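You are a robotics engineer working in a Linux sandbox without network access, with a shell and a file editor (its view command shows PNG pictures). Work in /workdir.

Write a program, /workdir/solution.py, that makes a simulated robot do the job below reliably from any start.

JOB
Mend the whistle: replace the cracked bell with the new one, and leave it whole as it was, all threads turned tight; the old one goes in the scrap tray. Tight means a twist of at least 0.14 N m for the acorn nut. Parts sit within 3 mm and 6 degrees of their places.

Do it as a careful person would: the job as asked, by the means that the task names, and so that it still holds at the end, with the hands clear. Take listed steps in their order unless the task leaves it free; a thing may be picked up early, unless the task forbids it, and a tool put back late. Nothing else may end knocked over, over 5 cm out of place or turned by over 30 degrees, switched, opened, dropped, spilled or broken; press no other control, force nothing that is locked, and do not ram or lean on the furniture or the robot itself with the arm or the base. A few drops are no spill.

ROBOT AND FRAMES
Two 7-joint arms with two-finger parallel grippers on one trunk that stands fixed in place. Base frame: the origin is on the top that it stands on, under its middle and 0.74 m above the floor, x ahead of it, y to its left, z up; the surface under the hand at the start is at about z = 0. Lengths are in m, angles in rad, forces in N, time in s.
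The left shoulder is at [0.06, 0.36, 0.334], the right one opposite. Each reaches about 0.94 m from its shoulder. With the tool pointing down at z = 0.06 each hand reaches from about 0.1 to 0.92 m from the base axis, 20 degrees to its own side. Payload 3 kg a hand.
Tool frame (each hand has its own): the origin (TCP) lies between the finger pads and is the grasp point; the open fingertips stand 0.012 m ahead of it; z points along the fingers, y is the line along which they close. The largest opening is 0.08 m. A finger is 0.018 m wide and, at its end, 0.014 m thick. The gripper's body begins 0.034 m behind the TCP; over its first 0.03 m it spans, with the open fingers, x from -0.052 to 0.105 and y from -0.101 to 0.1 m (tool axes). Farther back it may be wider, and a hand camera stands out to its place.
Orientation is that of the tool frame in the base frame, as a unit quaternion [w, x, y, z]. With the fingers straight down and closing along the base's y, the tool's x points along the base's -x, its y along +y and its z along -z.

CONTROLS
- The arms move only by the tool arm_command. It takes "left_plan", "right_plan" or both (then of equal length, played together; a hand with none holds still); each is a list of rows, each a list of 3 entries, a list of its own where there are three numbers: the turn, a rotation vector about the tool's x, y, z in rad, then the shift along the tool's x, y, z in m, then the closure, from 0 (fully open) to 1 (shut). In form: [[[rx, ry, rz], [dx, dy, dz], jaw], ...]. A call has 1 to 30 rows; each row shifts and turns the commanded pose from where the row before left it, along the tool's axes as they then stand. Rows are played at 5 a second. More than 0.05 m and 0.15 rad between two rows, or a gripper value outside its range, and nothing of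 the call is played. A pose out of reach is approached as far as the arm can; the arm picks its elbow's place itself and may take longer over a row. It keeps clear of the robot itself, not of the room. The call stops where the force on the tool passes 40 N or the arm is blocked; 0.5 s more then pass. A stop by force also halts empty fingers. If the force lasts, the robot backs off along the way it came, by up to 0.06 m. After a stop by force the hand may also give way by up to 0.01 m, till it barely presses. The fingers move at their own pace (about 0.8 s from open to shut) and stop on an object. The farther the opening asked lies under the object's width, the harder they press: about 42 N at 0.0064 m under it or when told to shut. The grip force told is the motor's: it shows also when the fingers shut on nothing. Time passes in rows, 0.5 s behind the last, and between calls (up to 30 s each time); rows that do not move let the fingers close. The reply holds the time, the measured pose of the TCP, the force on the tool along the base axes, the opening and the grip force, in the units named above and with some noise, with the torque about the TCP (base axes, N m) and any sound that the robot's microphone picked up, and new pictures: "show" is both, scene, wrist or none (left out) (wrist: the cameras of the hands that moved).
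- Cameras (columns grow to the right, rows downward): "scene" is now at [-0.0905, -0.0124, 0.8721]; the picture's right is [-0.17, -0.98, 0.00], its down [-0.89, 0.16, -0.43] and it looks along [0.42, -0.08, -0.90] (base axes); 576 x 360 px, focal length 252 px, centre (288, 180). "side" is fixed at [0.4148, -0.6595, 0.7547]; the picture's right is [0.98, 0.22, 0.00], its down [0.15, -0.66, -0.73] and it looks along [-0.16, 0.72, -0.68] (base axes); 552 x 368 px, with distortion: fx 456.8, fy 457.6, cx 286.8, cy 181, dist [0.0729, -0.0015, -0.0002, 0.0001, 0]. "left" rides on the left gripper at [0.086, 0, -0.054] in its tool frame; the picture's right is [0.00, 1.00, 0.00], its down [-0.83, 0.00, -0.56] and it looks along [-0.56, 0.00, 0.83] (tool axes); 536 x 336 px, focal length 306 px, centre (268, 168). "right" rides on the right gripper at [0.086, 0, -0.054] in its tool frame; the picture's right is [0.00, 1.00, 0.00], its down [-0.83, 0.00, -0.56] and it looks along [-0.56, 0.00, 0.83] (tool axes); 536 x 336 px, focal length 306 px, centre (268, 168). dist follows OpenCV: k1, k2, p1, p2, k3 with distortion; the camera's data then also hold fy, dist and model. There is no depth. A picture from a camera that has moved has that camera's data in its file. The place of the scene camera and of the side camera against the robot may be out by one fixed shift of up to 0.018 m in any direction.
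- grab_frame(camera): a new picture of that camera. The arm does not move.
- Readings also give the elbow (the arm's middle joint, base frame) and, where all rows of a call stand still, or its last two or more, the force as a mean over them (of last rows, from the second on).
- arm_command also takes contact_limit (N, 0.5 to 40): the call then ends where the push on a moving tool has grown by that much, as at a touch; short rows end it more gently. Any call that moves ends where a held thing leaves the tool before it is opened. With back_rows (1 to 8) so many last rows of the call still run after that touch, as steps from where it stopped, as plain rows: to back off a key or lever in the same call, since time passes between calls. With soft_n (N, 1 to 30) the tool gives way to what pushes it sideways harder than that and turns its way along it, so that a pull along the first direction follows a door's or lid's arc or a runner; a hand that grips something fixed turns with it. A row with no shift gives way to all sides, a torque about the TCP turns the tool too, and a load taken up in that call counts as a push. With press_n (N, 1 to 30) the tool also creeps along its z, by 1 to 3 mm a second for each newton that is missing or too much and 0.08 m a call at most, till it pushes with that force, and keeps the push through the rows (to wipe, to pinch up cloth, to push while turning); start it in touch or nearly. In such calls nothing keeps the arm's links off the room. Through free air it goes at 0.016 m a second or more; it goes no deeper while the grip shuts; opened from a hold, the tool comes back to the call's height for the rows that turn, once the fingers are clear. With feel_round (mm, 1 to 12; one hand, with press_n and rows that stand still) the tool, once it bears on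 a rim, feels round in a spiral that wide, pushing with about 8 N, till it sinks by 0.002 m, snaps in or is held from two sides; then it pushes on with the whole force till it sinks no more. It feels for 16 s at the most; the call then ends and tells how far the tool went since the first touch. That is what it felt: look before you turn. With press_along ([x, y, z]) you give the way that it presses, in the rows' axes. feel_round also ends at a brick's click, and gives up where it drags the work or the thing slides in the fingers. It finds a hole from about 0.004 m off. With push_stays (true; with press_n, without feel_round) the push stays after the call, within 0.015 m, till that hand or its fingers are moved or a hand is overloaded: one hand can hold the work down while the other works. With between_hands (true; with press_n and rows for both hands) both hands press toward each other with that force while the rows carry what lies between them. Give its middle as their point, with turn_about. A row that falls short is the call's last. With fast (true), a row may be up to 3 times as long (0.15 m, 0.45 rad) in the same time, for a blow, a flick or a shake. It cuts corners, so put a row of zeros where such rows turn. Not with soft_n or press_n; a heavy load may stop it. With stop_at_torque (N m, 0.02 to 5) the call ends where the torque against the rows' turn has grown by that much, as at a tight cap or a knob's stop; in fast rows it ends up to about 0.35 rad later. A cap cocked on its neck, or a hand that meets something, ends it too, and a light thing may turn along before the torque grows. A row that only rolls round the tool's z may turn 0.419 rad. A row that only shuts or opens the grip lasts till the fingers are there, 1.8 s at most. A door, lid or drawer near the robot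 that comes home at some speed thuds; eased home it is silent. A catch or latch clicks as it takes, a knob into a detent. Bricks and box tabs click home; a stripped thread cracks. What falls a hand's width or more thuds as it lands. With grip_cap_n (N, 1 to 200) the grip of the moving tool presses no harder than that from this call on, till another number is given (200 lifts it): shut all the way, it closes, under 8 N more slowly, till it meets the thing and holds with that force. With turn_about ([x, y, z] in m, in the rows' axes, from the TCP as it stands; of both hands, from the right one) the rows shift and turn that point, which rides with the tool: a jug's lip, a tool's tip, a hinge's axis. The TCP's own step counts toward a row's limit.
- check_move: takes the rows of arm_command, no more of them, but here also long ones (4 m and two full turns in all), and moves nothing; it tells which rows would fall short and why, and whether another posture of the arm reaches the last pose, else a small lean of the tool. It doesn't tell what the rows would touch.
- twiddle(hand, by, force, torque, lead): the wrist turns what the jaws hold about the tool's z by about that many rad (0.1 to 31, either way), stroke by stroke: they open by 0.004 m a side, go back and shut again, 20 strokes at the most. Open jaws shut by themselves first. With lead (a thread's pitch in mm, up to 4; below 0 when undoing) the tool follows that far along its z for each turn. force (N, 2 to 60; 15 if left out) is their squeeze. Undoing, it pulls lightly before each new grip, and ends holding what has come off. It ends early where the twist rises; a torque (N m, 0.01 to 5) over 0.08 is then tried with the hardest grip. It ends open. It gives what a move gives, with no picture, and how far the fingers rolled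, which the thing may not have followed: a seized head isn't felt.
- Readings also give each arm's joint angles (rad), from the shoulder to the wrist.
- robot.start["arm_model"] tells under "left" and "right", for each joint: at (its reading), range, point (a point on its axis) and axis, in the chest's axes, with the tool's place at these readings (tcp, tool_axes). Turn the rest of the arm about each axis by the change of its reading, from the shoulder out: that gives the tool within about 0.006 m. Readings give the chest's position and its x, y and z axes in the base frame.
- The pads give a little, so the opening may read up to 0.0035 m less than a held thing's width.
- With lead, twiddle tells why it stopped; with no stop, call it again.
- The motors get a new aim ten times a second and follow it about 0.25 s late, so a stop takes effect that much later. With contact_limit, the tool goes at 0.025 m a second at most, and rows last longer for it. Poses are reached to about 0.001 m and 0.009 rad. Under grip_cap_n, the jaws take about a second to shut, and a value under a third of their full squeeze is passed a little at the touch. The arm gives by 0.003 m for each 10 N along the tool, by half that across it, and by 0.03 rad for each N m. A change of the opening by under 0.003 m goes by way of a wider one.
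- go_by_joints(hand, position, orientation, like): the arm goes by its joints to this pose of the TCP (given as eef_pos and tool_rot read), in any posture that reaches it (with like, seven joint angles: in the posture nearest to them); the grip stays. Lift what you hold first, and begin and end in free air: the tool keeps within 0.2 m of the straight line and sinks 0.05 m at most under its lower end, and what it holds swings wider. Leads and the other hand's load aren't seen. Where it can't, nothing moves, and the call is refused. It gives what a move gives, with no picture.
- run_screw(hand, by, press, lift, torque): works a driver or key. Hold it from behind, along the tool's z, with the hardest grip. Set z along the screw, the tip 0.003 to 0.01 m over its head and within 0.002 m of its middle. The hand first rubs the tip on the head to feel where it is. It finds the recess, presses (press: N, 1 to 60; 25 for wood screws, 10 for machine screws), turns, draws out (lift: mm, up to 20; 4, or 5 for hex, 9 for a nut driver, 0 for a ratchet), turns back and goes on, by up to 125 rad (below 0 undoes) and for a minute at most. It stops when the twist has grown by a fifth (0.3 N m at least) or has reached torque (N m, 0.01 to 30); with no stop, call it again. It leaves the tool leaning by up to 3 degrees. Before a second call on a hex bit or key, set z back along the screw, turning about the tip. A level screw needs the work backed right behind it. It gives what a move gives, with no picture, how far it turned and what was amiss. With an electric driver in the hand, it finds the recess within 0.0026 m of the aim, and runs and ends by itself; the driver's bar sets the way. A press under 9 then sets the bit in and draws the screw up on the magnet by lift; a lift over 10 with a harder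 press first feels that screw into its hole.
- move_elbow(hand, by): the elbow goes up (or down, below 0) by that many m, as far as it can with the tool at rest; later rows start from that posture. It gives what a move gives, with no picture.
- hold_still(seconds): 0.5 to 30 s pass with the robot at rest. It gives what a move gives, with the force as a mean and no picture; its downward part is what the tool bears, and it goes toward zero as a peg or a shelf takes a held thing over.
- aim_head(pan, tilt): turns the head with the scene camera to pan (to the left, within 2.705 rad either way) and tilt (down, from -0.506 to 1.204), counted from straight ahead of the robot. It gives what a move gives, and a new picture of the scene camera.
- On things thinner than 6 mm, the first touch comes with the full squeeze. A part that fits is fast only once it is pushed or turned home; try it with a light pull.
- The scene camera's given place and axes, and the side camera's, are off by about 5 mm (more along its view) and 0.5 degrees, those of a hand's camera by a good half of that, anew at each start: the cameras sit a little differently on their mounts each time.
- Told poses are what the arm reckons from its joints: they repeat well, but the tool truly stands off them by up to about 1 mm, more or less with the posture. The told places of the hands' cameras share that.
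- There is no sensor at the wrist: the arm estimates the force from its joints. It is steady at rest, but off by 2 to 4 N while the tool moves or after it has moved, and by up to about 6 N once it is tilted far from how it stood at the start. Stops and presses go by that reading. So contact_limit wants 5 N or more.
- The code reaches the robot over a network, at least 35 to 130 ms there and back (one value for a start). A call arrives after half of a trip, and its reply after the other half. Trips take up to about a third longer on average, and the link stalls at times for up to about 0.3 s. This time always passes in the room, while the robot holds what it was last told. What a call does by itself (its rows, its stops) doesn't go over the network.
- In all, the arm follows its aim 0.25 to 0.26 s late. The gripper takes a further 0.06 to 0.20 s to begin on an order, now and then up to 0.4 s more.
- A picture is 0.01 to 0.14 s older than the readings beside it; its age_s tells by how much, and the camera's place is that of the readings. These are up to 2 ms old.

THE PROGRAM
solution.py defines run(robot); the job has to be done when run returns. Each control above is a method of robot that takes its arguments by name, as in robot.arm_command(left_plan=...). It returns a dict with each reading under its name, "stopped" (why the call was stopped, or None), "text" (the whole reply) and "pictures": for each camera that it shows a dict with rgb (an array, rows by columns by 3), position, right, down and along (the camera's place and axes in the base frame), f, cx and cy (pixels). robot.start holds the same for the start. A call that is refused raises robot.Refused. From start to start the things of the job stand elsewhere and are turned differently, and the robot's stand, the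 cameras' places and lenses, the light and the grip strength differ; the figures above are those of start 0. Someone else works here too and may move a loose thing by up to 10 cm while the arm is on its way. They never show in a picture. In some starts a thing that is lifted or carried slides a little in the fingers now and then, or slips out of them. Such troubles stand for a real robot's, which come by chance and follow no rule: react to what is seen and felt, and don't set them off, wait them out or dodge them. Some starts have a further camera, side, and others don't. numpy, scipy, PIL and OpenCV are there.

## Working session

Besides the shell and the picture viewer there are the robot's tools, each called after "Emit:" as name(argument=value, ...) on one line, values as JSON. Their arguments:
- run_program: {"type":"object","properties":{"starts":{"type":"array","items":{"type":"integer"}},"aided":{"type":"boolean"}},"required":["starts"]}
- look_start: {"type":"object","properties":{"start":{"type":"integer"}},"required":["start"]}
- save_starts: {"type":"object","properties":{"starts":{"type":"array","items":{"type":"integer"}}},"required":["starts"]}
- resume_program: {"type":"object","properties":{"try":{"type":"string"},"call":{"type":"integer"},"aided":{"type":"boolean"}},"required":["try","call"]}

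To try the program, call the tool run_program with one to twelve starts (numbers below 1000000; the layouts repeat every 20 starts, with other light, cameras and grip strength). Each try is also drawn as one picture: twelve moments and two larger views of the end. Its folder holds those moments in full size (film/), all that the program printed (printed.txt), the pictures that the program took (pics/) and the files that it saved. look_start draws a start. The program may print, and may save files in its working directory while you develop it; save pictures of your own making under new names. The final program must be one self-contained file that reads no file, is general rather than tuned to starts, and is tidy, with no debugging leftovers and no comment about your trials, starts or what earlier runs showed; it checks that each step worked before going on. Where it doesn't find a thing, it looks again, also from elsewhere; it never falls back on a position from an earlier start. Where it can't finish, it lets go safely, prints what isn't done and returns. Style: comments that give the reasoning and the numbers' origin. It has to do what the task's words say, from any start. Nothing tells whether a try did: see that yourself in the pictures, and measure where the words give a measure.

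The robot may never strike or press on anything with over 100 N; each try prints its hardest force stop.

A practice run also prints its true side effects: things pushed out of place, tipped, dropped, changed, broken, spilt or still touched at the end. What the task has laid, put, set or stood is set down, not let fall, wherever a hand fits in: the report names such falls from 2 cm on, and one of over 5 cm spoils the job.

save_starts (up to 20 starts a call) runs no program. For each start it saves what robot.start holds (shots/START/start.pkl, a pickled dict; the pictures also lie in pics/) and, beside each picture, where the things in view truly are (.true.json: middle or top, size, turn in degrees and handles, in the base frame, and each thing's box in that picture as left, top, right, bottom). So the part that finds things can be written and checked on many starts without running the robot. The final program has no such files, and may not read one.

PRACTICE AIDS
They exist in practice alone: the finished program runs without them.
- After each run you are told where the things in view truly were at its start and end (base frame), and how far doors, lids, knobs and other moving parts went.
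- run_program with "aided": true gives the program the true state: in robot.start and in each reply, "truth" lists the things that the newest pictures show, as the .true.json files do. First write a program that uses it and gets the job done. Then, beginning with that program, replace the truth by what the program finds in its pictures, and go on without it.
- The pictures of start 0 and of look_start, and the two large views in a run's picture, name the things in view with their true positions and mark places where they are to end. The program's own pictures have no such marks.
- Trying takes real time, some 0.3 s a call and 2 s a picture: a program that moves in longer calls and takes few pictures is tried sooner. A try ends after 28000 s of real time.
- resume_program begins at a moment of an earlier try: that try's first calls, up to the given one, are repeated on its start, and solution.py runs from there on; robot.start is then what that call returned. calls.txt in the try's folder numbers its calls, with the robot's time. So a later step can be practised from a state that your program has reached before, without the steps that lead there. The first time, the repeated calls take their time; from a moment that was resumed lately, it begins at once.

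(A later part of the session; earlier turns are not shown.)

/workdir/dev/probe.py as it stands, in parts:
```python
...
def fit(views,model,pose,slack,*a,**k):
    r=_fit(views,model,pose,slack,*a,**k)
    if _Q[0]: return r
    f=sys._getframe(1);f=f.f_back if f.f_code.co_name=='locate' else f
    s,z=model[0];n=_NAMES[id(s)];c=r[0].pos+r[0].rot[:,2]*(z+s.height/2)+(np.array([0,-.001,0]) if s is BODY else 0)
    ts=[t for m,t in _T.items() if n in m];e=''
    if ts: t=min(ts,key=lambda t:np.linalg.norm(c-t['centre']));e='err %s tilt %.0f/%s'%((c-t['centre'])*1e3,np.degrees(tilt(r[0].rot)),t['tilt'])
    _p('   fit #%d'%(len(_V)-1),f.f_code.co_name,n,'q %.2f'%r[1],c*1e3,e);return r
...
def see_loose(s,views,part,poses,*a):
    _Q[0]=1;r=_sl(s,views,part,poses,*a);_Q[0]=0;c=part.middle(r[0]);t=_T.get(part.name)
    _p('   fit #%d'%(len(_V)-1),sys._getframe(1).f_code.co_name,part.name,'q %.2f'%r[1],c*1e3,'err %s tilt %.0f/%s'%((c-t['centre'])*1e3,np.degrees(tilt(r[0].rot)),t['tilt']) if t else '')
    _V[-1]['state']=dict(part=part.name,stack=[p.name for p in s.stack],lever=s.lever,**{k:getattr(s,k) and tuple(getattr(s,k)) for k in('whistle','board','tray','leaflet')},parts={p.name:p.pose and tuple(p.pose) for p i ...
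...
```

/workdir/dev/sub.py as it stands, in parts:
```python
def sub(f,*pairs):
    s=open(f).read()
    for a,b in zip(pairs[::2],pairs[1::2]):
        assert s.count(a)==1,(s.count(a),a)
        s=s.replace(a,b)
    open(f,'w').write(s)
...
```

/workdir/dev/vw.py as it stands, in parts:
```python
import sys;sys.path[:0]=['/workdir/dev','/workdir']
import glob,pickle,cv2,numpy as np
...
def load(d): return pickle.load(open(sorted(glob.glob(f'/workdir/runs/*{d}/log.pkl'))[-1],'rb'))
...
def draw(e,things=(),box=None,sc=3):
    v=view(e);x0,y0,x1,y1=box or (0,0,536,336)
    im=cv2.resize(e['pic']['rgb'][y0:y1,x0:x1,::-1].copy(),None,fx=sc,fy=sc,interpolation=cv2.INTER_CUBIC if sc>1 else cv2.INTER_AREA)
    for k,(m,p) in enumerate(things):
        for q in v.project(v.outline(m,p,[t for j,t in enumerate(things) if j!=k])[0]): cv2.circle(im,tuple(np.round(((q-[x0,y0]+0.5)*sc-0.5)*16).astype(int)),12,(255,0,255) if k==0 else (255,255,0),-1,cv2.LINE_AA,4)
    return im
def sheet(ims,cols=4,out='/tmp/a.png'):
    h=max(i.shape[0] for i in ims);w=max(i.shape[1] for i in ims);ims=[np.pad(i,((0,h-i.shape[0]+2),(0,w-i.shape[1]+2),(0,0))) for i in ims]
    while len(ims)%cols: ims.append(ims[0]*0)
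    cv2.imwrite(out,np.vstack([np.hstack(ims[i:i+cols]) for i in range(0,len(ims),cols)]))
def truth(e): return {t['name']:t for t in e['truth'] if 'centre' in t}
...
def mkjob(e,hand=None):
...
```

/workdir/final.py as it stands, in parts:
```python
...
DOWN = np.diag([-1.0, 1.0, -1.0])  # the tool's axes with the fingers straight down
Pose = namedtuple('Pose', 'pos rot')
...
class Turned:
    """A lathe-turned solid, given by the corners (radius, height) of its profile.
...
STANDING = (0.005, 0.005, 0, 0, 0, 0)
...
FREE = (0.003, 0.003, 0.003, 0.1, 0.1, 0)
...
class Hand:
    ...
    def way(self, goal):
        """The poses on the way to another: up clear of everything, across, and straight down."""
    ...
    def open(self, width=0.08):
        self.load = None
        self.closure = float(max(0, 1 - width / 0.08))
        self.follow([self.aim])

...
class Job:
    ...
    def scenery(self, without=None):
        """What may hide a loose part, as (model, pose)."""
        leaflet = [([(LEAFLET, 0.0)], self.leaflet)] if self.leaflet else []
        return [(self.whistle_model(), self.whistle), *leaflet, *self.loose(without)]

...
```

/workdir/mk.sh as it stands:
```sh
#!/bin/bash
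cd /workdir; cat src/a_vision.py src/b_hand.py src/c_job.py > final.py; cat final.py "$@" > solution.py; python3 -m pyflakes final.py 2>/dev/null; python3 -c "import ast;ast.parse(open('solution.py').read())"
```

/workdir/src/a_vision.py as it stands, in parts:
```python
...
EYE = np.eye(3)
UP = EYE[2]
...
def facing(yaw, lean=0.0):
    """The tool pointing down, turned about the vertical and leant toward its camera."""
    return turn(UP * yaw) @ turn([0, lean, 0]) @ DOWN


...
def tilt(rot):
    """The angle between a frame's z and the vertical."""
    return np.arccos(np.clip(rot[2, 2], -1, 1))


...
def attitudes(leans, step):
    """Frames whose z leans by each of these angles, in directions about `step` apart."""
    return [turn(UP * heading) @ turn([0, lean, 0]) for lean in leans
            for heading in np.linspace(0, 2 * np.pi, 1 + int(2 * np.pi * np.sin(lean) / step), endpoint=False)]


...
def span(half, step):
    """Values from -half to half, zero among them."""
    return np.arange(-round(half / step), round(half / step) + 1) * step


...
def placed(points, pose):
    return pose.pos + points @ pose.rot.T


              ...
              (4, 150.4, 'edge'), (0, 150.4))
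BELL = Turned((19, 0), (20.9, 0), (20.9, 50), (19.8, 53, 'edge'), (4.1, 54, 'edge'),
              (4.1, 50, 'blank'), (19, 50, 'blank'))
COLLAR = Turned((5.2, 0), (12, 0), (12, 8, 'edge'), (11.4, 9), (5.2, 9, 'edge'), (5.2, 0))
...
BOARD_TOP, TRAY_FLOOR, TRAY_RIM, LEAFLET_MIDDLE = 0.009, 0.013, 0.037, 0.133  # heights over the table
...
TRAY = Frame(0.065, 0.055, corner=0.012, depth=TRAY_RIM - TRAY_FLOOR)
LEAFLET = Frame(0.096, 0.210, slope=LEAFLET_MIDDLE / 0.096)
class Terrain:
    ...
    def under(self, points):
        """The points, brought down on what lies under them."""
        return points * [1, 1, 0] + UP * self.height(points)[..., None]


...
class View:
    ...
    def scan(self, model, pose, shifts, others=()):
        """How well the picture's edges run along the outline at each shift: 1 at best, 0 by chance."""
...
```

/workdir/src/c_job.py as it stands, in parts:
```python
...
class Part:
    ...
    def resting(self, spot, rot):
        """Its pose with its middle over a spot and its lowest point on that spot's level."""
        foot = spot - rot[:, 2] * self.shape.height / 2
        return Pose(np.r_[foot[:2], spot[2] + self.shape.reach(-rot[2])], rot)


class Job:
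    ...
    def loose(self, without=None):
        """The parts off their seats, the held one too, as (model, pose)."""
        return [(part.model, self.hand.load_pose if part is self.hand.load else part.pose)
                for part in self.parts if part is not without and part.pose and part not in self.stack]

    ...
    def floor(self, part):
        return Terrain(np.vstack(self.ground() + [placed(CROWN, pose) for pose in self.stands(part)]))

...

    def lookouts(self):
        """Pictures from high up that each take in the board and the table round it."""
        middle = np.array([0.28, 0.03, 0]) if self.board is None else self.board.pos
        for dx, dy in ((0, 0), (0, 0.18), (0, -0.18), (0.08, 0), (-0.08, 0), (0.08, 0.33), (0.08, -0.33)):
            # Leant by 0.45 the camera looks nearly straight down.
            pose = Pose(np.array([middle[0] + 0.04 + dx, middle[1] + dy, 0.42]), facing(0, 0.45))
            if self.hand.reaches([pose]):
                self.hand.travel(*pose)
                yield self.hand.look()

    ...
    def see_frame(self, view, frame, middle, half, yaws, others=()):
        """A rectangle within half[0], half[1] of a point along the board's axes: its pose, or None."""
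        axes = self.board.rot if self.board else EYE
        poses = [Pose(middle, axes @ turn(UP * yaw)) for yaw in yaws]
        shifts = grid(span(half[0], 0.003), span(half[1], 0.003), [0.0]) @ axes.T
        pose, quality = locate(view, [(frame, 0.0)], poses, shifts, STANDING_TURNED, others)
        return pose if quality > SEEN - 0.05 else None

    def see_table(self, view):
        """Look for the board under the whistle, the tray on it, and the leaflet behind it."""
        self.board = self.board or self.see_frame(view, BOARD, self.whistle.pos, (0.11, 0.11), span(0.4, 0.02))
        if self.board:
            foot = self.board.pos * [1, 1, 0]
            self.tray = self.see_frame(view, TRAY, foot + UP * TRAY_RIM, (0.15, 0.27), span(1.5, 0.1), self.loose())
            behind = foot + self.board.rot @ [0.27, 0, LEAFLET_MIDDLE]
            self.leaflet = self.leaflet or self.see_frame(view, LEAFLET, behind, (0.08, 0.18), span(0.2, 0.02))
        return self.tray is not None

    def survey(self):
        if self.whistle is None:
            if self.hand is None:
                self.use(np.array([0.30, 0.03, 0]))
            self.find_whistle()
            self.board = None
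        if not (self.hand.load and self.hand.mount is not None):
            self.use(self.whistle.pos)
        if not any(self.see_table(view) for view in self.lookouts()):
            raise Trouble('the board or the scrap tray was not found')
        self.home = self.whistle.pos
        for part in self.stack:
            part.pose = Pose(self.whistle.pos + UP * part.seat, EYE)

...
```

View /tmp/a.png

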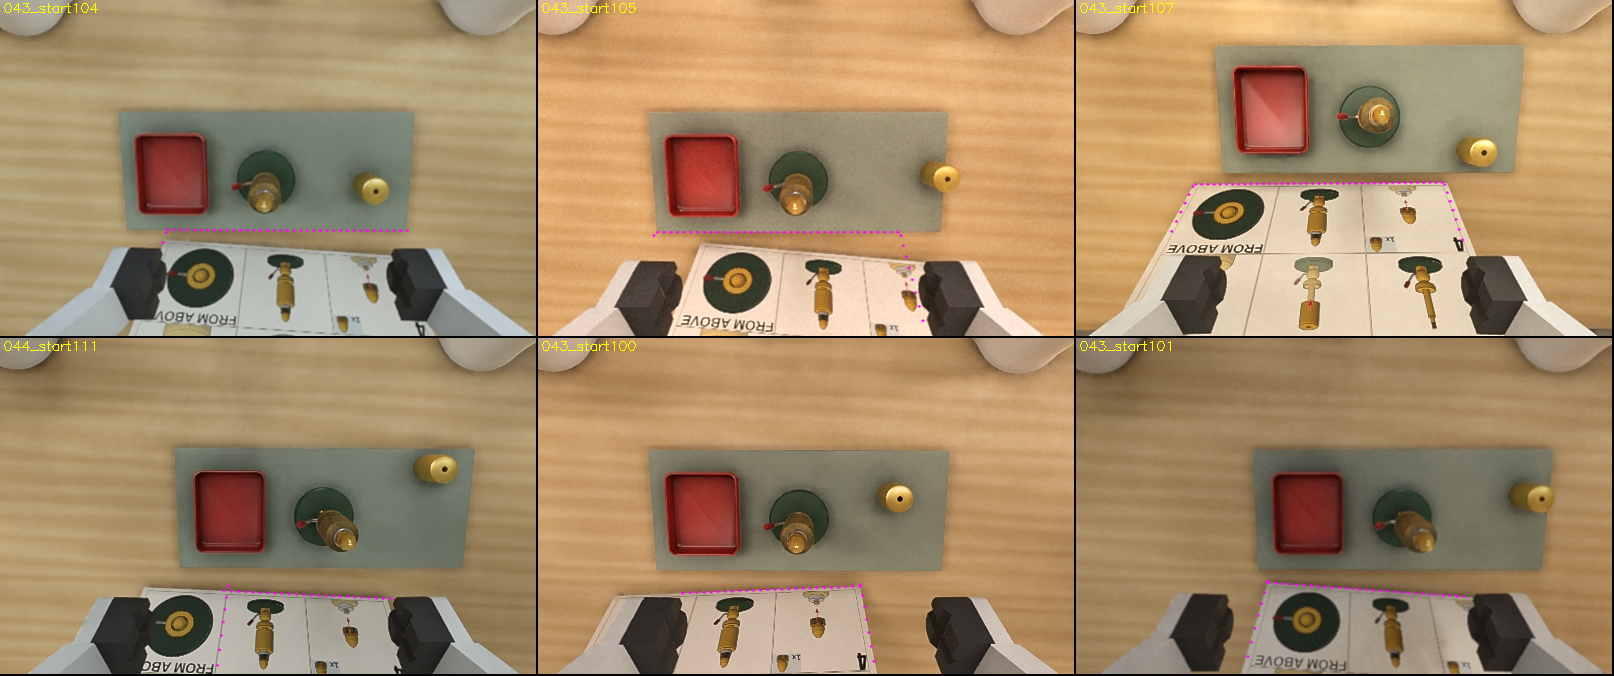

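```bash
cd /workdir && cat > /tmp/s1.py <<'E'
import sys;sys.path.insert(0,'/workdir/dev')
from sub import *
sub(C,'''        """Look for the board under the whistle, the tray on it, and the leaflet behind it."""
''','''        """Look for the board under the whistle, and the tray on it."""
''','''            foot = self.board.pos * [1, 1, 0]
            self.tray = self.see_frame(view, TRAY, foot + UP * TRAY_RIM, (0.15, 0.27), span(1.5, 0.1), self.loose())
            behind = foot + self.board.rot @ [0.27, 0, LEAFLET_MIDDLE]
            self.leaflet = self.leaflet or self.see_frame(view, LEAFLET, behind, (0.08, 0.18), span(0.2, 0.02))
        return self.tray is not None
''','''            middle = np.r_[self.board.pos[:2], TRAY_RIM]
            self.tray = self.see_frame(view, TRAY, middle, (0.15, 0.27), span(1.5, 0.1), self.loose())
        return self.tray is not None

    def find_leaflet(self):
        """It leans behind the board, in the hands' way. Unless it is seen whole, its print misleads the fit."""
        behind = np.r_[placed(EYE[0] * 0.27, self.board)[:2], LEAFLET_MIDDLE]
        for view in self.lookouts(lean=0.0):
            self.leaflet = self.see_frame(view, LEAFLET, behind, (0.08, 0.18), span(0.2, 0.02))
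            if self.leaflet:
                return
''','''    def lookouts(self):
        """Pictures from high up that each take in the board and the table round it."""
''','''    def lookouts(self, lean=0.45):
        """Pictures from high up. Leant by 0.45 the camera looks nearly straight down on the board."""
''','''            # Leant by 0.45 the camera looks nearly straight down.
''','','facing(0, 0.45))','facing(0, lean))',
'''        self.home = self.whistle.pos
        for part in self.stack:
''','''        if self.leaflet is None:
            self.find_leaflet()
        self.home = self.whistle.pos
        for part in self.stack:
''')
E
python3 /tmp/s1.py; ./mk.sh dev/probe.py; cat dev/probe.py; cat dev/sub.py; python3 dev/vw.py 048_start138 1.5 58 59
```

```text
# ======== development probe (not part of the program)
import sys,pickle,traceback
np.set_printoptions(precision=1,suppress=True,linewidth=200)
_LOG=open('dbg.txt','w');_J=[None];_T={};_V=[];_R=[None];_Q=[0]
def _p(*a): print('%.0f'%(_R[0]['t'] if _R[0] else 0),*a,file=_LOG,flush=True)
_NAMES={id(BODY):'whistle body',id(COLLAR):'lock collar',id(NUT):'acorn nut',id(BELL):'bell',id(BOARD):'whistle board',id(TRAY):'scrap tray',id(LEAFLET):'leaflet'}
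_fit=fit
def fit(views,model,pose,slack,*a,**k):
    r=_fit(views,model,pose,slack,*a,**k)
    if _Q[0]: return r
    f=sys._getframe(1);f=f.f_back if f.f_code.co_name=='locate' else f
    s,z=model[0];n=_NAMES[id(s)];c=r[0].pos+r[0].rot[:,2]*(z+s.height/2)+(np.array([0,-.001,0]) if s is BODY else 0)
    ts=[t for m,t in _T.items() if n in m];e=''
    if ts: t=min(ts,key=lambda t:np.linalg.norm(c-t['centre']));e='err %s tilt %.0f/%s'%((c-t['centre'])*1e3,np.degrees(tilt(r[0].rot)),t['tilt'])
    _p('   fit #%d'%(len(_V)-1),f.f_code.co_name,n,'q %.2f'%r[1],c*1e3,e);return r
_follow=Hand.follow
def follow(s,poses,**o):
    try: return _follow(s,poses,**o)
    finally:
        r=_R[0]=s.reading;_T.update({t['name']:t for t in r.get('truth',[]) if 'centre' in t})
        snd=[l for l in r['text'].split('\n') if any(w in l.lower() for w in('sound','hear','thud','crack','click')) and 'truth' not in l and 'cracked bell' not in l]
        if r['stopped'] or snd: _p('   stop',s.pose.pos*1e3,(r['stopped'] or '')[:60],snd,'F',r[s.name+'_force'])
Hand.follow=follow
_look=Hand.look
def look(s):
    v=_look(s);_V.append(dict(tag=sys._getframe(1).f_code.co_name,hand=s.name,pic=s.reading['pictures'][s.name],truth=s.reading.get('truth'),pos=s.pose.pos,rot=s.pose.rot,width=s.opening,mount=v.mount));return v
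Hand.look=look
def _trace(name):
    f=getattr(Job,name)
    def g(s,*a,**k):
        _p(name,*[x.name for x in a if isinstance(x,Part)],s.hand.name if s.hand else '')
        try: r=f(s,*a,**k)
        except Trouble as t: _p('  !',name,t);raise
        if name=='wind_back' and _T: _p('  rise %.2f'%(r*1e3),'rel',(_T['acorn nut']['yaw']-_T['whistle body']['yaw']+180)%360-180,'body',_T['whistle body']['yaw']+90,(s.whistle.pos-s.home)[:2]*1e3)
        if name in('take',): _p('  hold',s.hand.hold.pos*1e3,s.hand.opening,s.hand.reading[s.hand.name+'_finger_force'])
        if name in('comes_free','catch_thread','inspect','has_followed'): _p('  ->',r,s.hand.reading[s.hand.name+'_force'])
        return r
    setattr(Job,name,g)
for _n in('survey','find','calibrate','check_stem','pick_from_stem','pick_loose','take','set_down','thread_on','catch_thread','comes_free','wind_back','tighten','unscrew','recover','let_go','inspect','has_followed','look_over','put_on','put_away','finish'): _trace(_n)
_plan=Job.plan
def plan(s,part,options):
    o=_plan(s,part,options);_p('  plan',sys._getframe(1).f_code.co_name,'cost %.1f'%o.cost,o.tool.pos*1e3,'yaw %.0f lean %.0f'%(np.degrees(yaw_of(o.tool.rot)),np.degrees(np.arcsin(o.tool.rot[2,0]))),'%.2f'%o.purpose[2] if o.purpose else '',len(o.later));return o
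Job.plan=plan
_sl=Job.see_loose
def see_loose(s,views,part,poses,*a):
    _Q[0]=1;r=_sl(s,views,part,poses,*a);_Q[0]=0;c=part.middle(r[0]);t=_T.get(part.name)
    _p('   fit #%d'%(len(_V)-1),sys._getframe(1).f_code.co_name,part.name,'q %.2f'%r[1],c*1e3,'err %s tilt %.0f/%s'%((c-t['centre'])*1e3,np.degrees(tilt(r[0].rot)),t['tilt']) if t else '')
    _V[-1]['state']=dict(part=part.name,stack=[p.name for p in s.stack],lever=s.lever,**{k:getattr(s,k) and tuple(getattr(s,k)) for k in('whistle','board','tray','leaflet')},parts={p.name:p.pose and tuple(p.pose) for p in s.parts});return r
Job.see_loose=see_loose
_screw=Hand.screw
def screw(s,axis,angle,*a,**k):
    r=_screw(s,axis,angle,*a,**k)
    e=rotvec(s.pose.rot.T@s.aim.rot);d=(s.pose.pos-s.aim.pos)*1e3
    if np.linalg.norm(e)>0.03 or np.linalg.norm(d)>2.2: _p('  short stroke',np.degrees(e),d,s.reading[s.name+'_joint angles'])
    return r
Hand.screw=screw;_TW=True
_run=run
def run(robot):
    try: _run(robot)
    except Exception: traceback.print_exc(file=sys.stdout)
    finally: pickle.dump(_V,open('log.pkl','wb'))
_go=Hand.go
def go(s,*a,**k):
    try: return _go(s,*a,**k)
    except Trouble as t:
        _p('  ! go',sys._getframe(1).f_code.co_name,s.name,s.pose.pos*1e3,'to',a[0]*1e3,s.reading[s.name+'_joint angles'],s.reading['text'].split('\n')[0][:150]);raise
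Hand.go=go
_tp=Hand.take_posture
def take_posture(s,*a):
    b=s.reading[s.name+'_joint angles'];_tp(s,*a);_p('   posture',s.name,np.array(b),np.array(s.reading[s.name+'_joint angles']),s.reading['text'].split('\n')[0][:100])
Hand.take_posture=take_posture
_ce=View.crown_evidence
def crown_evidence(s,pose,others):
    r=_ce(s,pose,others)
    if sys._getframe(4).f_code.co_name!='sightings':
        _p('   crown',r,[('%.2f %.0f/%.0f'%(g*unit(s.eye-pose.pos-pose.rot[:,2]*h)@pose.rot[:,2],s.colours(placed(ring(.001,h,12),pose))[0].min(),np.quantile(s.colours(placed(ring(.009,h,12),pose))[0],.2))) for h,g in((BELL.height,1),(0,-1))])
    return r
View.crown_evidence=crown_evidence
def sub(f,*pairs):
    s=open(f).read()
    for a,b in zip(pairs[::2],pairs[1::2]):
        assert s.count(a)==1,(s.count(a),a)
        s=s.replace(a,b)
    open(f,'w').write(s)
A,B,C=('/workdir/src/'+n for n in('a_vision.py','b_hand.py','c_job.py'))
```

View /tmp/a.png

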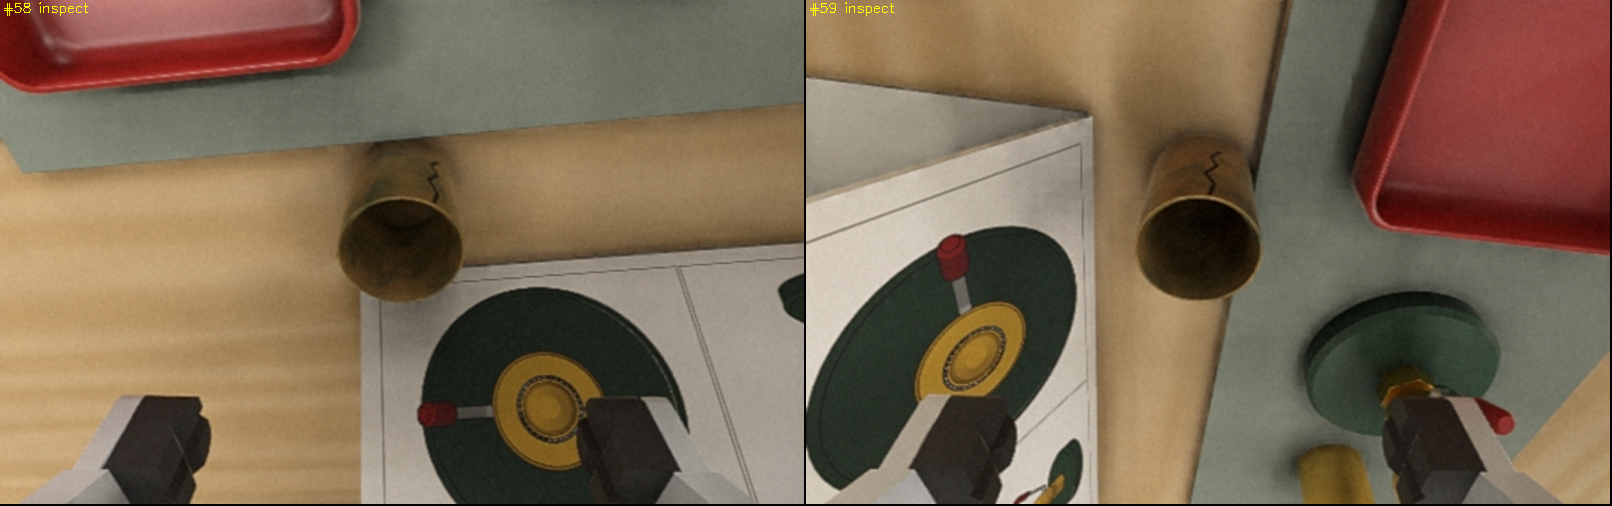

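```bash
cd /workdir && grep -n "#59\|#58" runs/048_start138/dbg.txt | head; cat > /tmp/l2.py <<'E'
import sys;sys.path.insert(0,'/workdir/dev')
from vw import *
import final
L=load('048_start138');e=L[59];j=mkjob(e);t=truth(e)['cracked bell'];print(t)
vs=[view(L[58]),view(L[59])];ims=[]
for prof in [((19, 0), (20.9, 0), (20.9, 50), (19.8, 53, 'edge'), (4.1, 54, 'edge'),(4.1, 50, 'blank'), (19, 50, 'blank')),
  ((19.7, 50,'blank'),(19.7, 0,'edge'), (20.9, 0), (20.9, 50), (19.8, 53, 'edge'), (4.1, 54, 'edge'),(4.1, 50, 'blank'), (19.7, 50, 'blank')),
  ((19.7, 0), (20.9, 0,'edge'), (20.9, 50), (19.8, 53, 'edge'), (4.1, 54, 'edge'),(4.1, 50, 'blank'), (19.7, 50, 'blank')),
  ((19.7, 50,'blank'),(19.7, 0,'edge'), (20.9, 0,'edge'), (20.9, 50), (19.8, 53, 'edge'), (4.1, 54, 'edge'),(4.1, 50, 'blank'), (19.7, 50, 'blank'))]:
    m=[(Turned(*prof),0.0)];p=Pose(np.array(t['centre'])+UP*.027,DOWN)
    p,q=fit(vs,m,p,STANDING,j.scenery(j.old),reaches=(6,4,3,2,2));print(q,p.pos*1e3,fit(vs,m,p,FREE,j.scenery(j.old))[1])
    ims+=[draw(L[k],[(m,p)],(210,80,330,210),3) for k in(58,59)]
sheet(ims,4)
E
python3 /tmp/l2.py
```

```text
257:592    fit #59 inspect cracked bell q 0.44 [ 421.  -119.5   27. ] err [ 0.  -0.5  0. ] tilt 180/180
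{'name': 'cracked bell', 'centre': [0.421, -0.119, 0.027], 'size': [0.042, 0.042, 0.054], 'yaw': -157.0, 'tilt': 180, 'foot_top_z': [0.0, 0.054]}
0.44198745194776556 [ 421.04 -119.53   54.  ] 0.5264098735653465
0.5146662663354213 [ 421.05 -119.05   54.  ] 0.5123368872340702
0.4721683201659702 [ 420.99 -119.41   54.  ] 0.494364248478029
0.52962145831055 [ 420.99 -119.16   54.  ] 0.523026479832504
```

View /tmp/a.png

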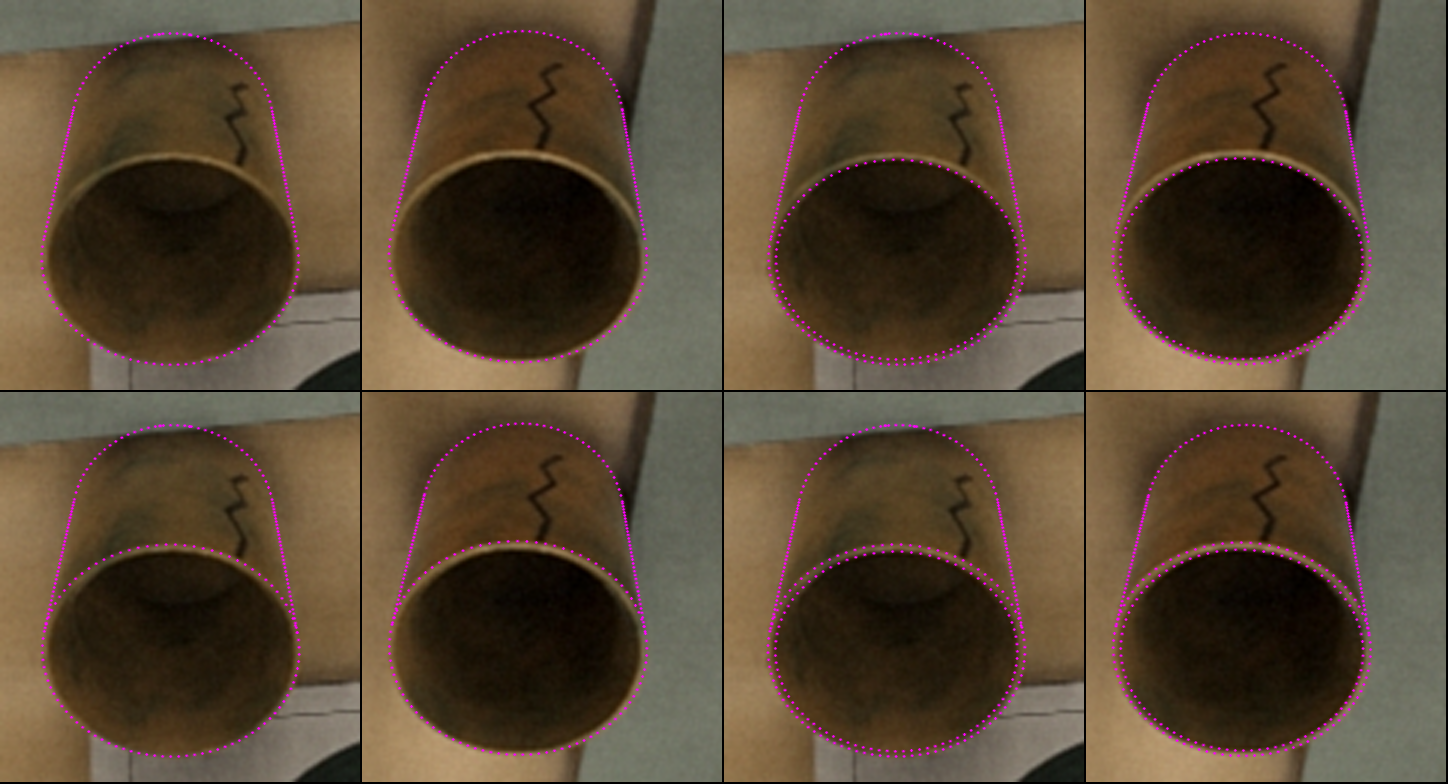

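```bash
cd /workdir && python3 - <<'E'
import re,glob,numpy as np,collections
D=collections.defaultdict(list)
for f in sorted(glob.glob('runs/0[34]*/dbg.txt')):
    for l in open(f):
        m=re.search(r'fit #(\d+) (inspect|measured_grip|set_down|look_over) (.*?) q ([\d.]+) .*err \[(.*?)\]',l)
        if m:
            e=np.linalg.norm([float(x) for x in m[5].split()]);D[m[2],m[3],e<8].append(float(m[4]))
for k in sorted(D): 
    v=np.sort(D[k]);print(k,len(v),v[:8] if k[2] else v[-8:])
E
```

```text
('inspect', 'acorn nut', np.False_) 143 [0.41 0.41 0.42 0.42 0.42 0.43 0.47 0.5 ]
('inspect', 'acorn nut', np.True_) 67 [0.45 0.51 0.54 0.55 0.55 0.56 0.59 0.6 ]
('inspect', 'cracked bell', np.False_) 50 [0.4  0.41 0.49 0.88 0.88 0.89 0.9  0.9 ]
('inspect', 'cracked bell', np.True_) 16 [0.37 0.42 0.44 0.45 0.49 0.5  0.52 0.53]
('inspect', 'lock collar', np.False_) 328 [0.47 0.49 0.49 0.5  0.51 0.52 0.53 0.55]
('inspect', 'lock collar', np.True_) 14 [0.54 0.63 0.68 0.71 0.72 0.72 0.76 0.76]
('inspect', 'new bell', np.False_) 7 [0.22 0.26 0.28 0.32 0.35 0.37 0.4 ]
('inspect', 'new bell', np.True_) 43 [0.8  0.81 0.82 0.82 0.83 0.84 0.84 0.85]
('look_over', 'cracked bell', np.True_) 27 [0.79 0.79 0.8  0.8  0.81 0.81 0.82 0.82]
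('measured_grip', 'acorn nut', np.False_) 2 [0.02 0.41]
('measured_grip', 'acorn nut', np.True_) 70 [0.45 0.47 0.55 0.67 0.68 0.7  0.71 0.72]
('measured_grip', 'cracked bell', np.False_) 8 [0.65 0.69 0.73 0.87 0.89 0.89 0.91 0.91]
('measured_grip', 'cracked bell', np.True_) 18 [0.45 0.55 0.6  0.65 0.65 0.7  0.73 0.75]
('measured_grip', 'lock collar', np.False_) 7 [0.03 0.29 0.41 0.43 0.44 0.46 0.47]
('measured_grip', 'lock collar', np.True_) 52 [0.63 0.69 0.69 0.69 0.7  0.71 0.72 0.73]
('measured_grip', 'new bell', np.True_) 44 [0.73 0.73 0.74 0.78 0.79 0.81 0.83 0.83]
('set_down', 'acorn nut', np.True_) 50 [0.67 0.67 0.68 0.73 0.78 0.78 0.81 0.82]
('set_down', 'cracked bell', np.False_) 1 [0.88]
('set_down', 'cracked bell', np.True_) 34 [0.73 0.74 0.74 0.74 0.76 0.76 0.77 0.8 ]
('set_down', 'lock collar', np.True_) 32 [0.65 0.7  0.7  0.71 0.71 0.72 0.72 0.72]
```

```bash
cd /workdir && python3 - <<'E'
import sys;sys.path.insert(0,'/workdir/dev')
from sub import *
sub(A,'''BELL = Turned((19, 0), (20.9, 0), (20.9, 50), (19.8, 53, 'edge'), (4.1, 54, 'edge'),
              (4.1, 50, 'blank'), (19, 50, 'blank'))''','''BELL = Turned((19.8, 50, 'blank'), (19.8, 0, 'edge'), (20.9, 0, 'edge'), (20.9, 50), (19.8, 53, 'edge'),
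              (4.1, 54, 'edge'), (4.1, 50, 'blank'), (19.8, 50, 'blank'))''')
E
./mk.sh dev/probe.py
cat > dev/ins.py <<'E'
import sys;sys.path.insert(0,'/workdir/dev')
from vw import *
import re,multiprocessing as mp
cv2.setNumThreads(1)
def go(f):
    L=None;out=[]
    for l in open(f):
        m=re.search(r'fit #(\d+) (inspect) (.*?) q ([\d.]+) \[(.*?)\] err \[(.*?)\]',l)
        if not m: continue
        err=np.linalg.norm([float(x) for x in m[6].split()]);q=float(m[4]);c=np.array([float(x) for x in m[5].split()])/1e3
        if not(err<8 and q<0.66 or err>8 and 0.39<q<0.6): continue
        L=L or pickle.load(open(f.replace('dbg.txt','log.pkl'),'rb'));k=int(m[1]);e=L[k]
        if 'state' not in e: continue
        try: j=mkjob(e)
        except Exception as x: continue
        part=next(p for p in j.parts if p.name==m[3]);vs=[view(L[k-1]),view(e)]
        spot=j.floor(part).under(c);leans=[*part.rests, *np.arange(0.35, min(part.rests[-1] + 0.4, 3), 0.35)]
        p,q2=j.see_loose(vs,part,[part.resting(spot,r) for r in attitudes(leans,.25)],.008)
        s=[v.scan(part.model,p,np.zeros((1,3)),j.scenery(part))[0] for v in vs];qs=[fit([v],part.model,p,(1e-6,0,0,0,0,0),j.scenery(part),reaches=(2,))[1] for v in vs]
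        out.append((m[3],err<8,round(q2,2),q,np.round(s,2).tolist(),np.round(qs,2).tolist(),f.split('/')[-2],k,round(np.degrees(tilt(p.rot)))))
    return out
with mp.Pool(2) as p: R=sum(p.map(go,sorted(glob.glob('/workdir/runs/0[34]*/dbg.txt')),1),[])
for r in sorted(R): print(*r)
E
time python3 dev/ins.py
```

```text
acorn nut False 0.35 0.4 [0.28, 0.31] [0.36, 0.37] 030_start0 84 23
acorn nut False 0.35 0.42 [0.23, 0.2] [0.4, 0.32] 039_start1 105 0
acorn nut False 0.38 0.4 [-0.03, 0.34] [0.05, 0.44] 039_start1 86 59
acorn nut False 0.38 0.4 [-0.02, 0.39] [0.26, 0.53] 030_start0 94 81
acorn nut False 0.38 0.43 [0.09, 0.52] [0.22, 0.62] 039_start1 140 61
acorn nut False 0.39 0.4 [0.12, 0.45] [0.37, 0.42] 039_start1 66 82
acorn nut False 0.4 0.42 [-0.02, 0.4] [0.26, 0.58] 030_start0 39 79
acorn nut False 0.41 0.4 [0.0, 0.33] [0.09, 0.43] 041_start12 187 79
acorn nut False 0.42 0.41 [0.15, 0.47] [0.36, 0.45] 039_start1 120 83
acorn nut False 0.42 0.41 [0.16, 0.48] [0.35, 0.45] 039_start1 150 83
acorn nut False 0.42 0.42 [0.16, 0.5] [0.33, 0.45] 039_start1 206 83
acorn nut False 0.43 0.41 [0.16, 0.48] [0.37, 0.46] 039_start1 96 82
acorn nut False 0.45 0.47 [0.0, 0.36] [0.23, 0.42] 041_start1 43 59
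acorn nut False 0.51 0.5 [0.16, 0.5] [0.33, 0.64] 039_start1 191 100
acorn nut True 0.45 0.45 [0.62, 0.64] [0.22, 0.68] 042_start12 53 0
acorn nut True 0.51 0.51 [0.6, 0.64] [0.29, 0.71] 041_start7 81 0
acorn nut True 0.53 0.55 [0.67, 0.49] [0.64, 0.45] 037_start1 70 0
acorn nut True 0.54 0.54 [0.59, 0.68] [0.45, 0.64] 041_start12 55 0
acorn nut True 0.54 0.56 [0.61, 0.66] [0.52, 0.61] 041_start12 49 0
acorn nut True 0.56 0.55 [0.64, 0.65] [0.43, 0.71] 041_start7 88 0
acorn nut True 0.59 0.59 [0.66, 0.62] [0.45, 0.74] 037_start4 67 0
acorn nut True 0.6 0.6 [0.68, 0.51] [0.64, 0.56] 041_start1 57 0
acorn nut True 0.61 0.62 [0.68, 0.53] [0.56, 0.68] 041_start1 53 0
acorn nut True 0.62 0.62 [0.63, 0.63] [0.73, 0.5] 041_start7 84 0
acorn nut True 0.62 0.63 [0.66, 0.59] [0.51, 0.74] 039_start4 60 0
acorn nut True 0.64 0.64 [0.66, 0.69] [0.4, 0.91] 044_start110 240 0
acorn nut True 0.65 0.65 [0.65, 0.64] [0.55, 0.75] 039_start7 124 0
cracked bell False 0.0 0.49 [0.88, 0.85] [0.9, 0.82] 044_start113 54 0
cracked bell False 0.34 0.4 [0.31, 0.43] [0.27, 0.42] 048_start138 124 102
cracked bell False 0.42 0.41 [0.31, 0.45] [0.24, 0.52] 048_start138 54 103
cracked bell True 0.49 0.37 [0.71, 0.79] [0.46, 0.53] 048_start138 129 180
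cracked bell True 0.51 0.42 [0.69, 0.77] [0.44, 0.59] 048_start138 90 180
cracked bell True 0.52 0.45 [0.68, 0.8] [0.44, 0.61] 048_start138 82 180
cracked bell True 0.53 0.44 [0.71, 0.81] [0.44, 0.64] 048_start138 59 180
cracked bell True 0.53 0.5 [0.72, 0.8] [0.48, 0.58] 048_start138 108 180
cracked bell True 0.53 0.53 [0.79, 0.7] [0.6, 0.5] 048_start138 171 180
cracked bell True 0.54 0.49 [0.77, 0.73] [0.66, 0.45] 048_start138 137 180
cracked bell True 0.56 0.52 [0.79, 0.74] [0.68, 0.48] 048_start138 176 180
lock collar False 0.14 0.45 [-0.12, 0.07] [0.13, 0.14] 048_start131 83 0
lock collar False 0.15 0.4 [0.02, -0.01] [0.18, 0.11] 048_start131 559 0
lock collar False 0.17 0.4 [-0.17, 0.07] [0.1, 0.23] 039_start1 494 0
lock collar False 0.18 0.4 [0.05, 0.16] [0.17, 0.19] 048_start133 87 0
lock collar False 0.18 0.43 [-0.12, 0.1] [0.15, 0.21] 039_start1 606 0
lock collar False 0.19 0.43 [-0.13, 0.07] [0.18, 0.21] 039_start1 636 0
lock collar False 0.2 0.4 [-0.02, 0.08] [0.2, 0.19] 039_start4 98 0
lock collar False 0.22 0.4 [-0.02, 0.19] [0.16, 0.28] 048_start131 67 0
lock collar False 0.22 0.43 [0.09, 0.13] [0.21, 0.22] 039_start1 300 40
lock collar False 0.22 0.44 [-0.03, 0.13] [0.19, 0.26] 039_start1 544 20
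lock collar False 0.23 0.4 [-0.05, 0.14] [0.21, 0.23] 039_start1 429 0
lock collar False 0.24 0.43 [-0.0, 0.13] [0.2, 0.26] 039_start1 322 90
lock collar False 0.25 0.4 [0.01, 0.23] [0.19, 0.32] 039_start1 633 101
lock collar False 0.27 0.4 [-0.09, 0.11] [0.27, 0.24] 044_start110 140 0
lock collar False 0.27 0.42 [0.12, 0.08] [0.16, 0.41] 048_start131 71 84
lock collar False 0.27 0.44 [0.07, 0.13] [0.23, 0.32] 044_start110 122 101
lock collar False 0.31 0.47 [0.13, 0.21] [0.21, 0.4] 039_start1 303 75
lock collar False 0.32 0.45 [0.06, 0.11] [0.23, 0.4] 039_start1 575 90
lock collar False 0.33 0.44 [-0.08, 0.09] [0.13, 0.34] 039_start1 308 96
lock collar False 0.33 0.44 [0.02, 0.11] [0.18, 0.42] 039_start1 640 91
lock collar False 0.34 0.47 [0.04, 0.1] [0.24, 0.43] 039_start1 577 91
lock collar False 0.34 0.47 [0.09, 0.07] [0.18, 0.5] 048_start131 81 87
lock collar False 0.35 0.42 [0.09, 0.28] [0.23, 0.44] 039_start1 496 100
lock collar False 0.38 0.4 [0.09, 0.39] [0.3, 0.5] 044_start110 136 101
lock collar False 0.39 0.4 [0.0, 0.2] [0.55, 0.24] 039_start1 625 94
lock collar False 0.4 0.4 [-0.01, 0.2] [0.54, 0.27] 039_start1 441 93
lock collar False 0.4 0.4 [0.01, 0.2] [0.54, 0.25] 039_start1 558 94
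lock collar False 0.41 0.4 [0.02, 0.2] [0.56, 0.27] 048_start131 174 96
lock collar False 0.41 0.4 [0.02, 0.21] [0.57, 0.25] 048_start131 335 96
lock collar False 0.41 0.4 [0.05, 0.41] [0.33, 0.51] 048_start131 69 91
lock collar False 0.42 0.42 [-0.01, 0.41] [0.32, 0.57] 048_start131 282 90
lock collar False 0.42 0.46 [0.38, 0.29] [0.44, 0.42] 048_start131 116 101
lock collar False 0.43 0.45 [0.04, 0.45] [0.34, 0.56] 048_start131 193 92
lock collar False 0.44 0.53 [0.26, 0.44] [0.37, 0.51] 048_start133 92 100
lock collar False 0.45 0.46 [0.02, 0.44] [0.35, 0.6] 048_start131 228 91
lock collar False 0.45 0.47 [0.17, 0.36] [0.38, 0.51] 048_start131 328 91
lock collar False 0.45 0.52 [-0.05, 0.3] [0.09, 0.68] 039_start1 501 91
lock collar False 0.47 0.49 [0.3, 0.4] [0.43, 0.5] 048_start131 147 100
lock collar False 0.47 0.5 [0.22, 0.41] [0.33, 0.6] 044_start110 127 102
lock collar False 0.48 0.45 [0.04, 0.37] [0.42, 0.56] 048_start131 549 90
lock collar False 0.49 0.43 [0.09, 0.36] [0.55, 0.46] 048_start131 356 93
lock collar False 0.49 0.51 [0.27, 0.41] [0.38, 0.59] 048_start131 181 100
lock collar False 0.51 0.49 [0.08, 0.38] [0.44, 0.53] 048_start131 457 93
lock collar False 0.53 0.47 [0.15, 0.29] [0.48, 0.45] 039_start4 101 85
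lock collar False 0.54 0.55 [0.04, 0.18] [0.63, 0.37] 048_start131 313 93
lock collar True 0.54 0.54 [0.72, 0.83] [0.29, 0.81] 048_start133 75 0
lock collar True 0.63 0.63 [0.75, 0.83] [0.74, 0.5] 048_start135 76 0
new bell False 0.29 0.4 [0.14, 0.45] [0.11, 0.45] 044_start110 9 142
real	0m49.329s
user	1m34.410s
sys	0m1.631s
```

```bash
cd /workdir && cat > dev/ins2.py <<'E'
import sys;sys.path.insert(0,'/workdir/dev')
from vw import *
import re,multiprocessing as mp,collections
cv2.setNumThreads(1)
def go(f):
    L=None;out=[]
    for l in open(f):
        m=re.search(r'fit #(\d+) (measured_grip|set_down|look_over) (.*?) q ([\d.]+) \[(.*?)\] err \[(.*?)\]',l)
        if not m: continue
        err=np.linalg.norm([float(x) for x in m[6].split()]);q=float(m[4]);c=np.array([float(x) for x in m[5].split()])/1e3
        L=L or pickle.load(open(f.replace('dbg.txt','log.pkl'),'rb'));k=int(m[1]);e=L[k]
        if 'state' not in e: continue
        try: j=mkjob(e)
        except Exception as x: continue
        part=next(p for p in j.parts if p.name==m[3]);vs=[view(e)]
        p0=part.pose or part.resting(j.floor(part).under(c),EYE)
        if not tilt(p0.rot)<.1 and L[k-1]['tag']=='measured_grip': vs=[view(L[k-1])]+vs
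        p,q2=j.see_loose(vs,part,[p0])
        s=np.mean([v.scan(part.model,p,np.zeros((1,3)),j.scenery(part))[0] for v in vs])
        out.append((m[2],m[3],bool(err<8),round((q2+s)/2,2),round(q2,2),round(s,2),f.split('/')[-2],k))
    return out
with mp.Pool(2) as p: R=sum(p.map(go,sorted(glob.glob('/workdir/runs/0[34]*/dbg.txt')),1),[])
D=collections.defaultdict(list)
for r in sorted(R): D[r[:3]].append(r[3:])
for k,v in D.items(): print(k,len(v),*[' '.join(map(str,x))+' |' for x in (v[:3] if k[2] else v[-3:])])
E
time python3 dev/ins2.py
```

```text
('look_over', 'cracked bell', True) 27 0.77 0.79 0.75 037_start1 127 | 0.78 0.78 0.78 041_start1 115 | 0.78 0.79 0.77 043_start101 86 |
('measured_grip', 'acorn nut', False) 2 0.02 0.02 0.01 043_start109 66 | 0.48 0.44 0.52 044_start110 209 |
('measured_grip', 'acorn nut', True) 70 0.42 0.54 0.29 044_start110 184 | 0.49 0.47 0.52 044_start110 166 | 0.49 0.48 0.5 042_start12 58 |
('measured_grip', 'cracked bell', False) 8 0.9 0.87 0.93 044_start110 95 | 0.92 0.9 0.93 044_start110 100 | 0.93 0.91 0.96 044_start110 94 |
('measured_grip', 'cracked bell', True) 18 0.2 0.2 0.2 048_start138 173 | 0.59 0.43 0.75 048_start138 177 | 0.66 0.6 0.73 048_start138 178 |
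('measured_grip', 'lock collar', False) 7 0.4 0.46 0.34 048_start133 93 | 0.45 0.46 0.44 048_start131 183 | 0.46 0.49 0.43 048_start131 182 |
('measured_grip', 'lock collar', True) 52 0.67 0.63 0.7 048_start136 53 | 0.69 0.69 0.69 048_start136 73 | 0.71 0.74 0.68 048_start137 56 |
('measured_grip', 'new bell', True) 44 0.72 0.69 0.76 048_start135 68 | 0.73 0.69 0.77 043_start100 51 | 0.73 0.71 0.75 048_start137 51 |
('set_down', 'acorn nut', True) 50 0.71 0.67 0.75 030_start0 72 | 0.71 0.68 0.75 030_start0 66 | 0.73 0.69 0.77 030_start0 60 |
('set_down', 'cracked bell', False) 1 0.87 0.87 0.87 044_start110 112 |
('set_down', 'cracked bell', True) 34 0.73 0.74 0.72 048_start137 49 | 0.74 0.73 0.74 037_start1 88 | 0.74 0.74 0.74 031_start1 56 |
('set_down', 'lock collar', True) 32 0.65 0.66 0.64 041_start1 70 | 0.7 0.7 0.7 042_start12 67 | 0.71 0.7 0.72 043_start101 43 |
real	0m33.692s
user	1m4.601s
sys	0m1.579s
```

```bash
cd /workdir && grep -h "#184 \|#166 " runs/044_start110/dbg.txt; grep -h "#58 " runs/042_start12/dbg.txt; grep -h "#17[2378] " runs/048_start138/dbg.txt; cat > /tmp/l3.py <<'E'
import sys;sys.path.insert(0,'/workdir/dev')
from vw import *
ims=[]
for d,k in[('044_start110',184),('044_start110',166),('042_start12',58),('048_start138',172),('048_start138',173),('048_start138',177)]:
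    L=load(d);e=L[k];j=mkjob(e);part=next(p for p in j.parts if p.name==e['state']['part'])
    ims.append(draw(e,[(part.model,part.pose)],(130,130,400,336),2))
sheet(ims,3)
E
python3 /tmp/l3.py
```

```text
2191    fit #166 measured_grip acorn nut q 0.68 [308.5 175.4  24. ] err [-0.5 -0.6  0. ] tilt 0/0
2375    fit #184 measured_grip acorn nut q 0.55 [309.5 174.2  24. ] err [-0.5  0.2  0. ] tilt 0/0
682    fit #58 measured_grip acorn nut q 0.67 [341.9 153.4  78. ] err [ 0.9 -1.6  0. ] tilt 0/0
2570    fit #172 measured_grip cracked bell q 0.65 [ 420.  -119.4   27. ] err [-1.  -0.4  0. ] tilt 180/180
2574    fit #173 measured_grip cracked bell q 0.45 [ 419.9 -119.3   27. ] err [-1.1 -0.3  0. ] tilt 180/180
2643    fit #177 measured_grip cracked bell q 0.60 [ 420.  -118.8   27. ] err [-1.   0.2  0. ] tilt 180/180
2647    fit #178 measured_grip cracked bell q 0.70 [ 420.  -118.8   27. ] err [-1.   0.2  0. ] tilt 180/180
```

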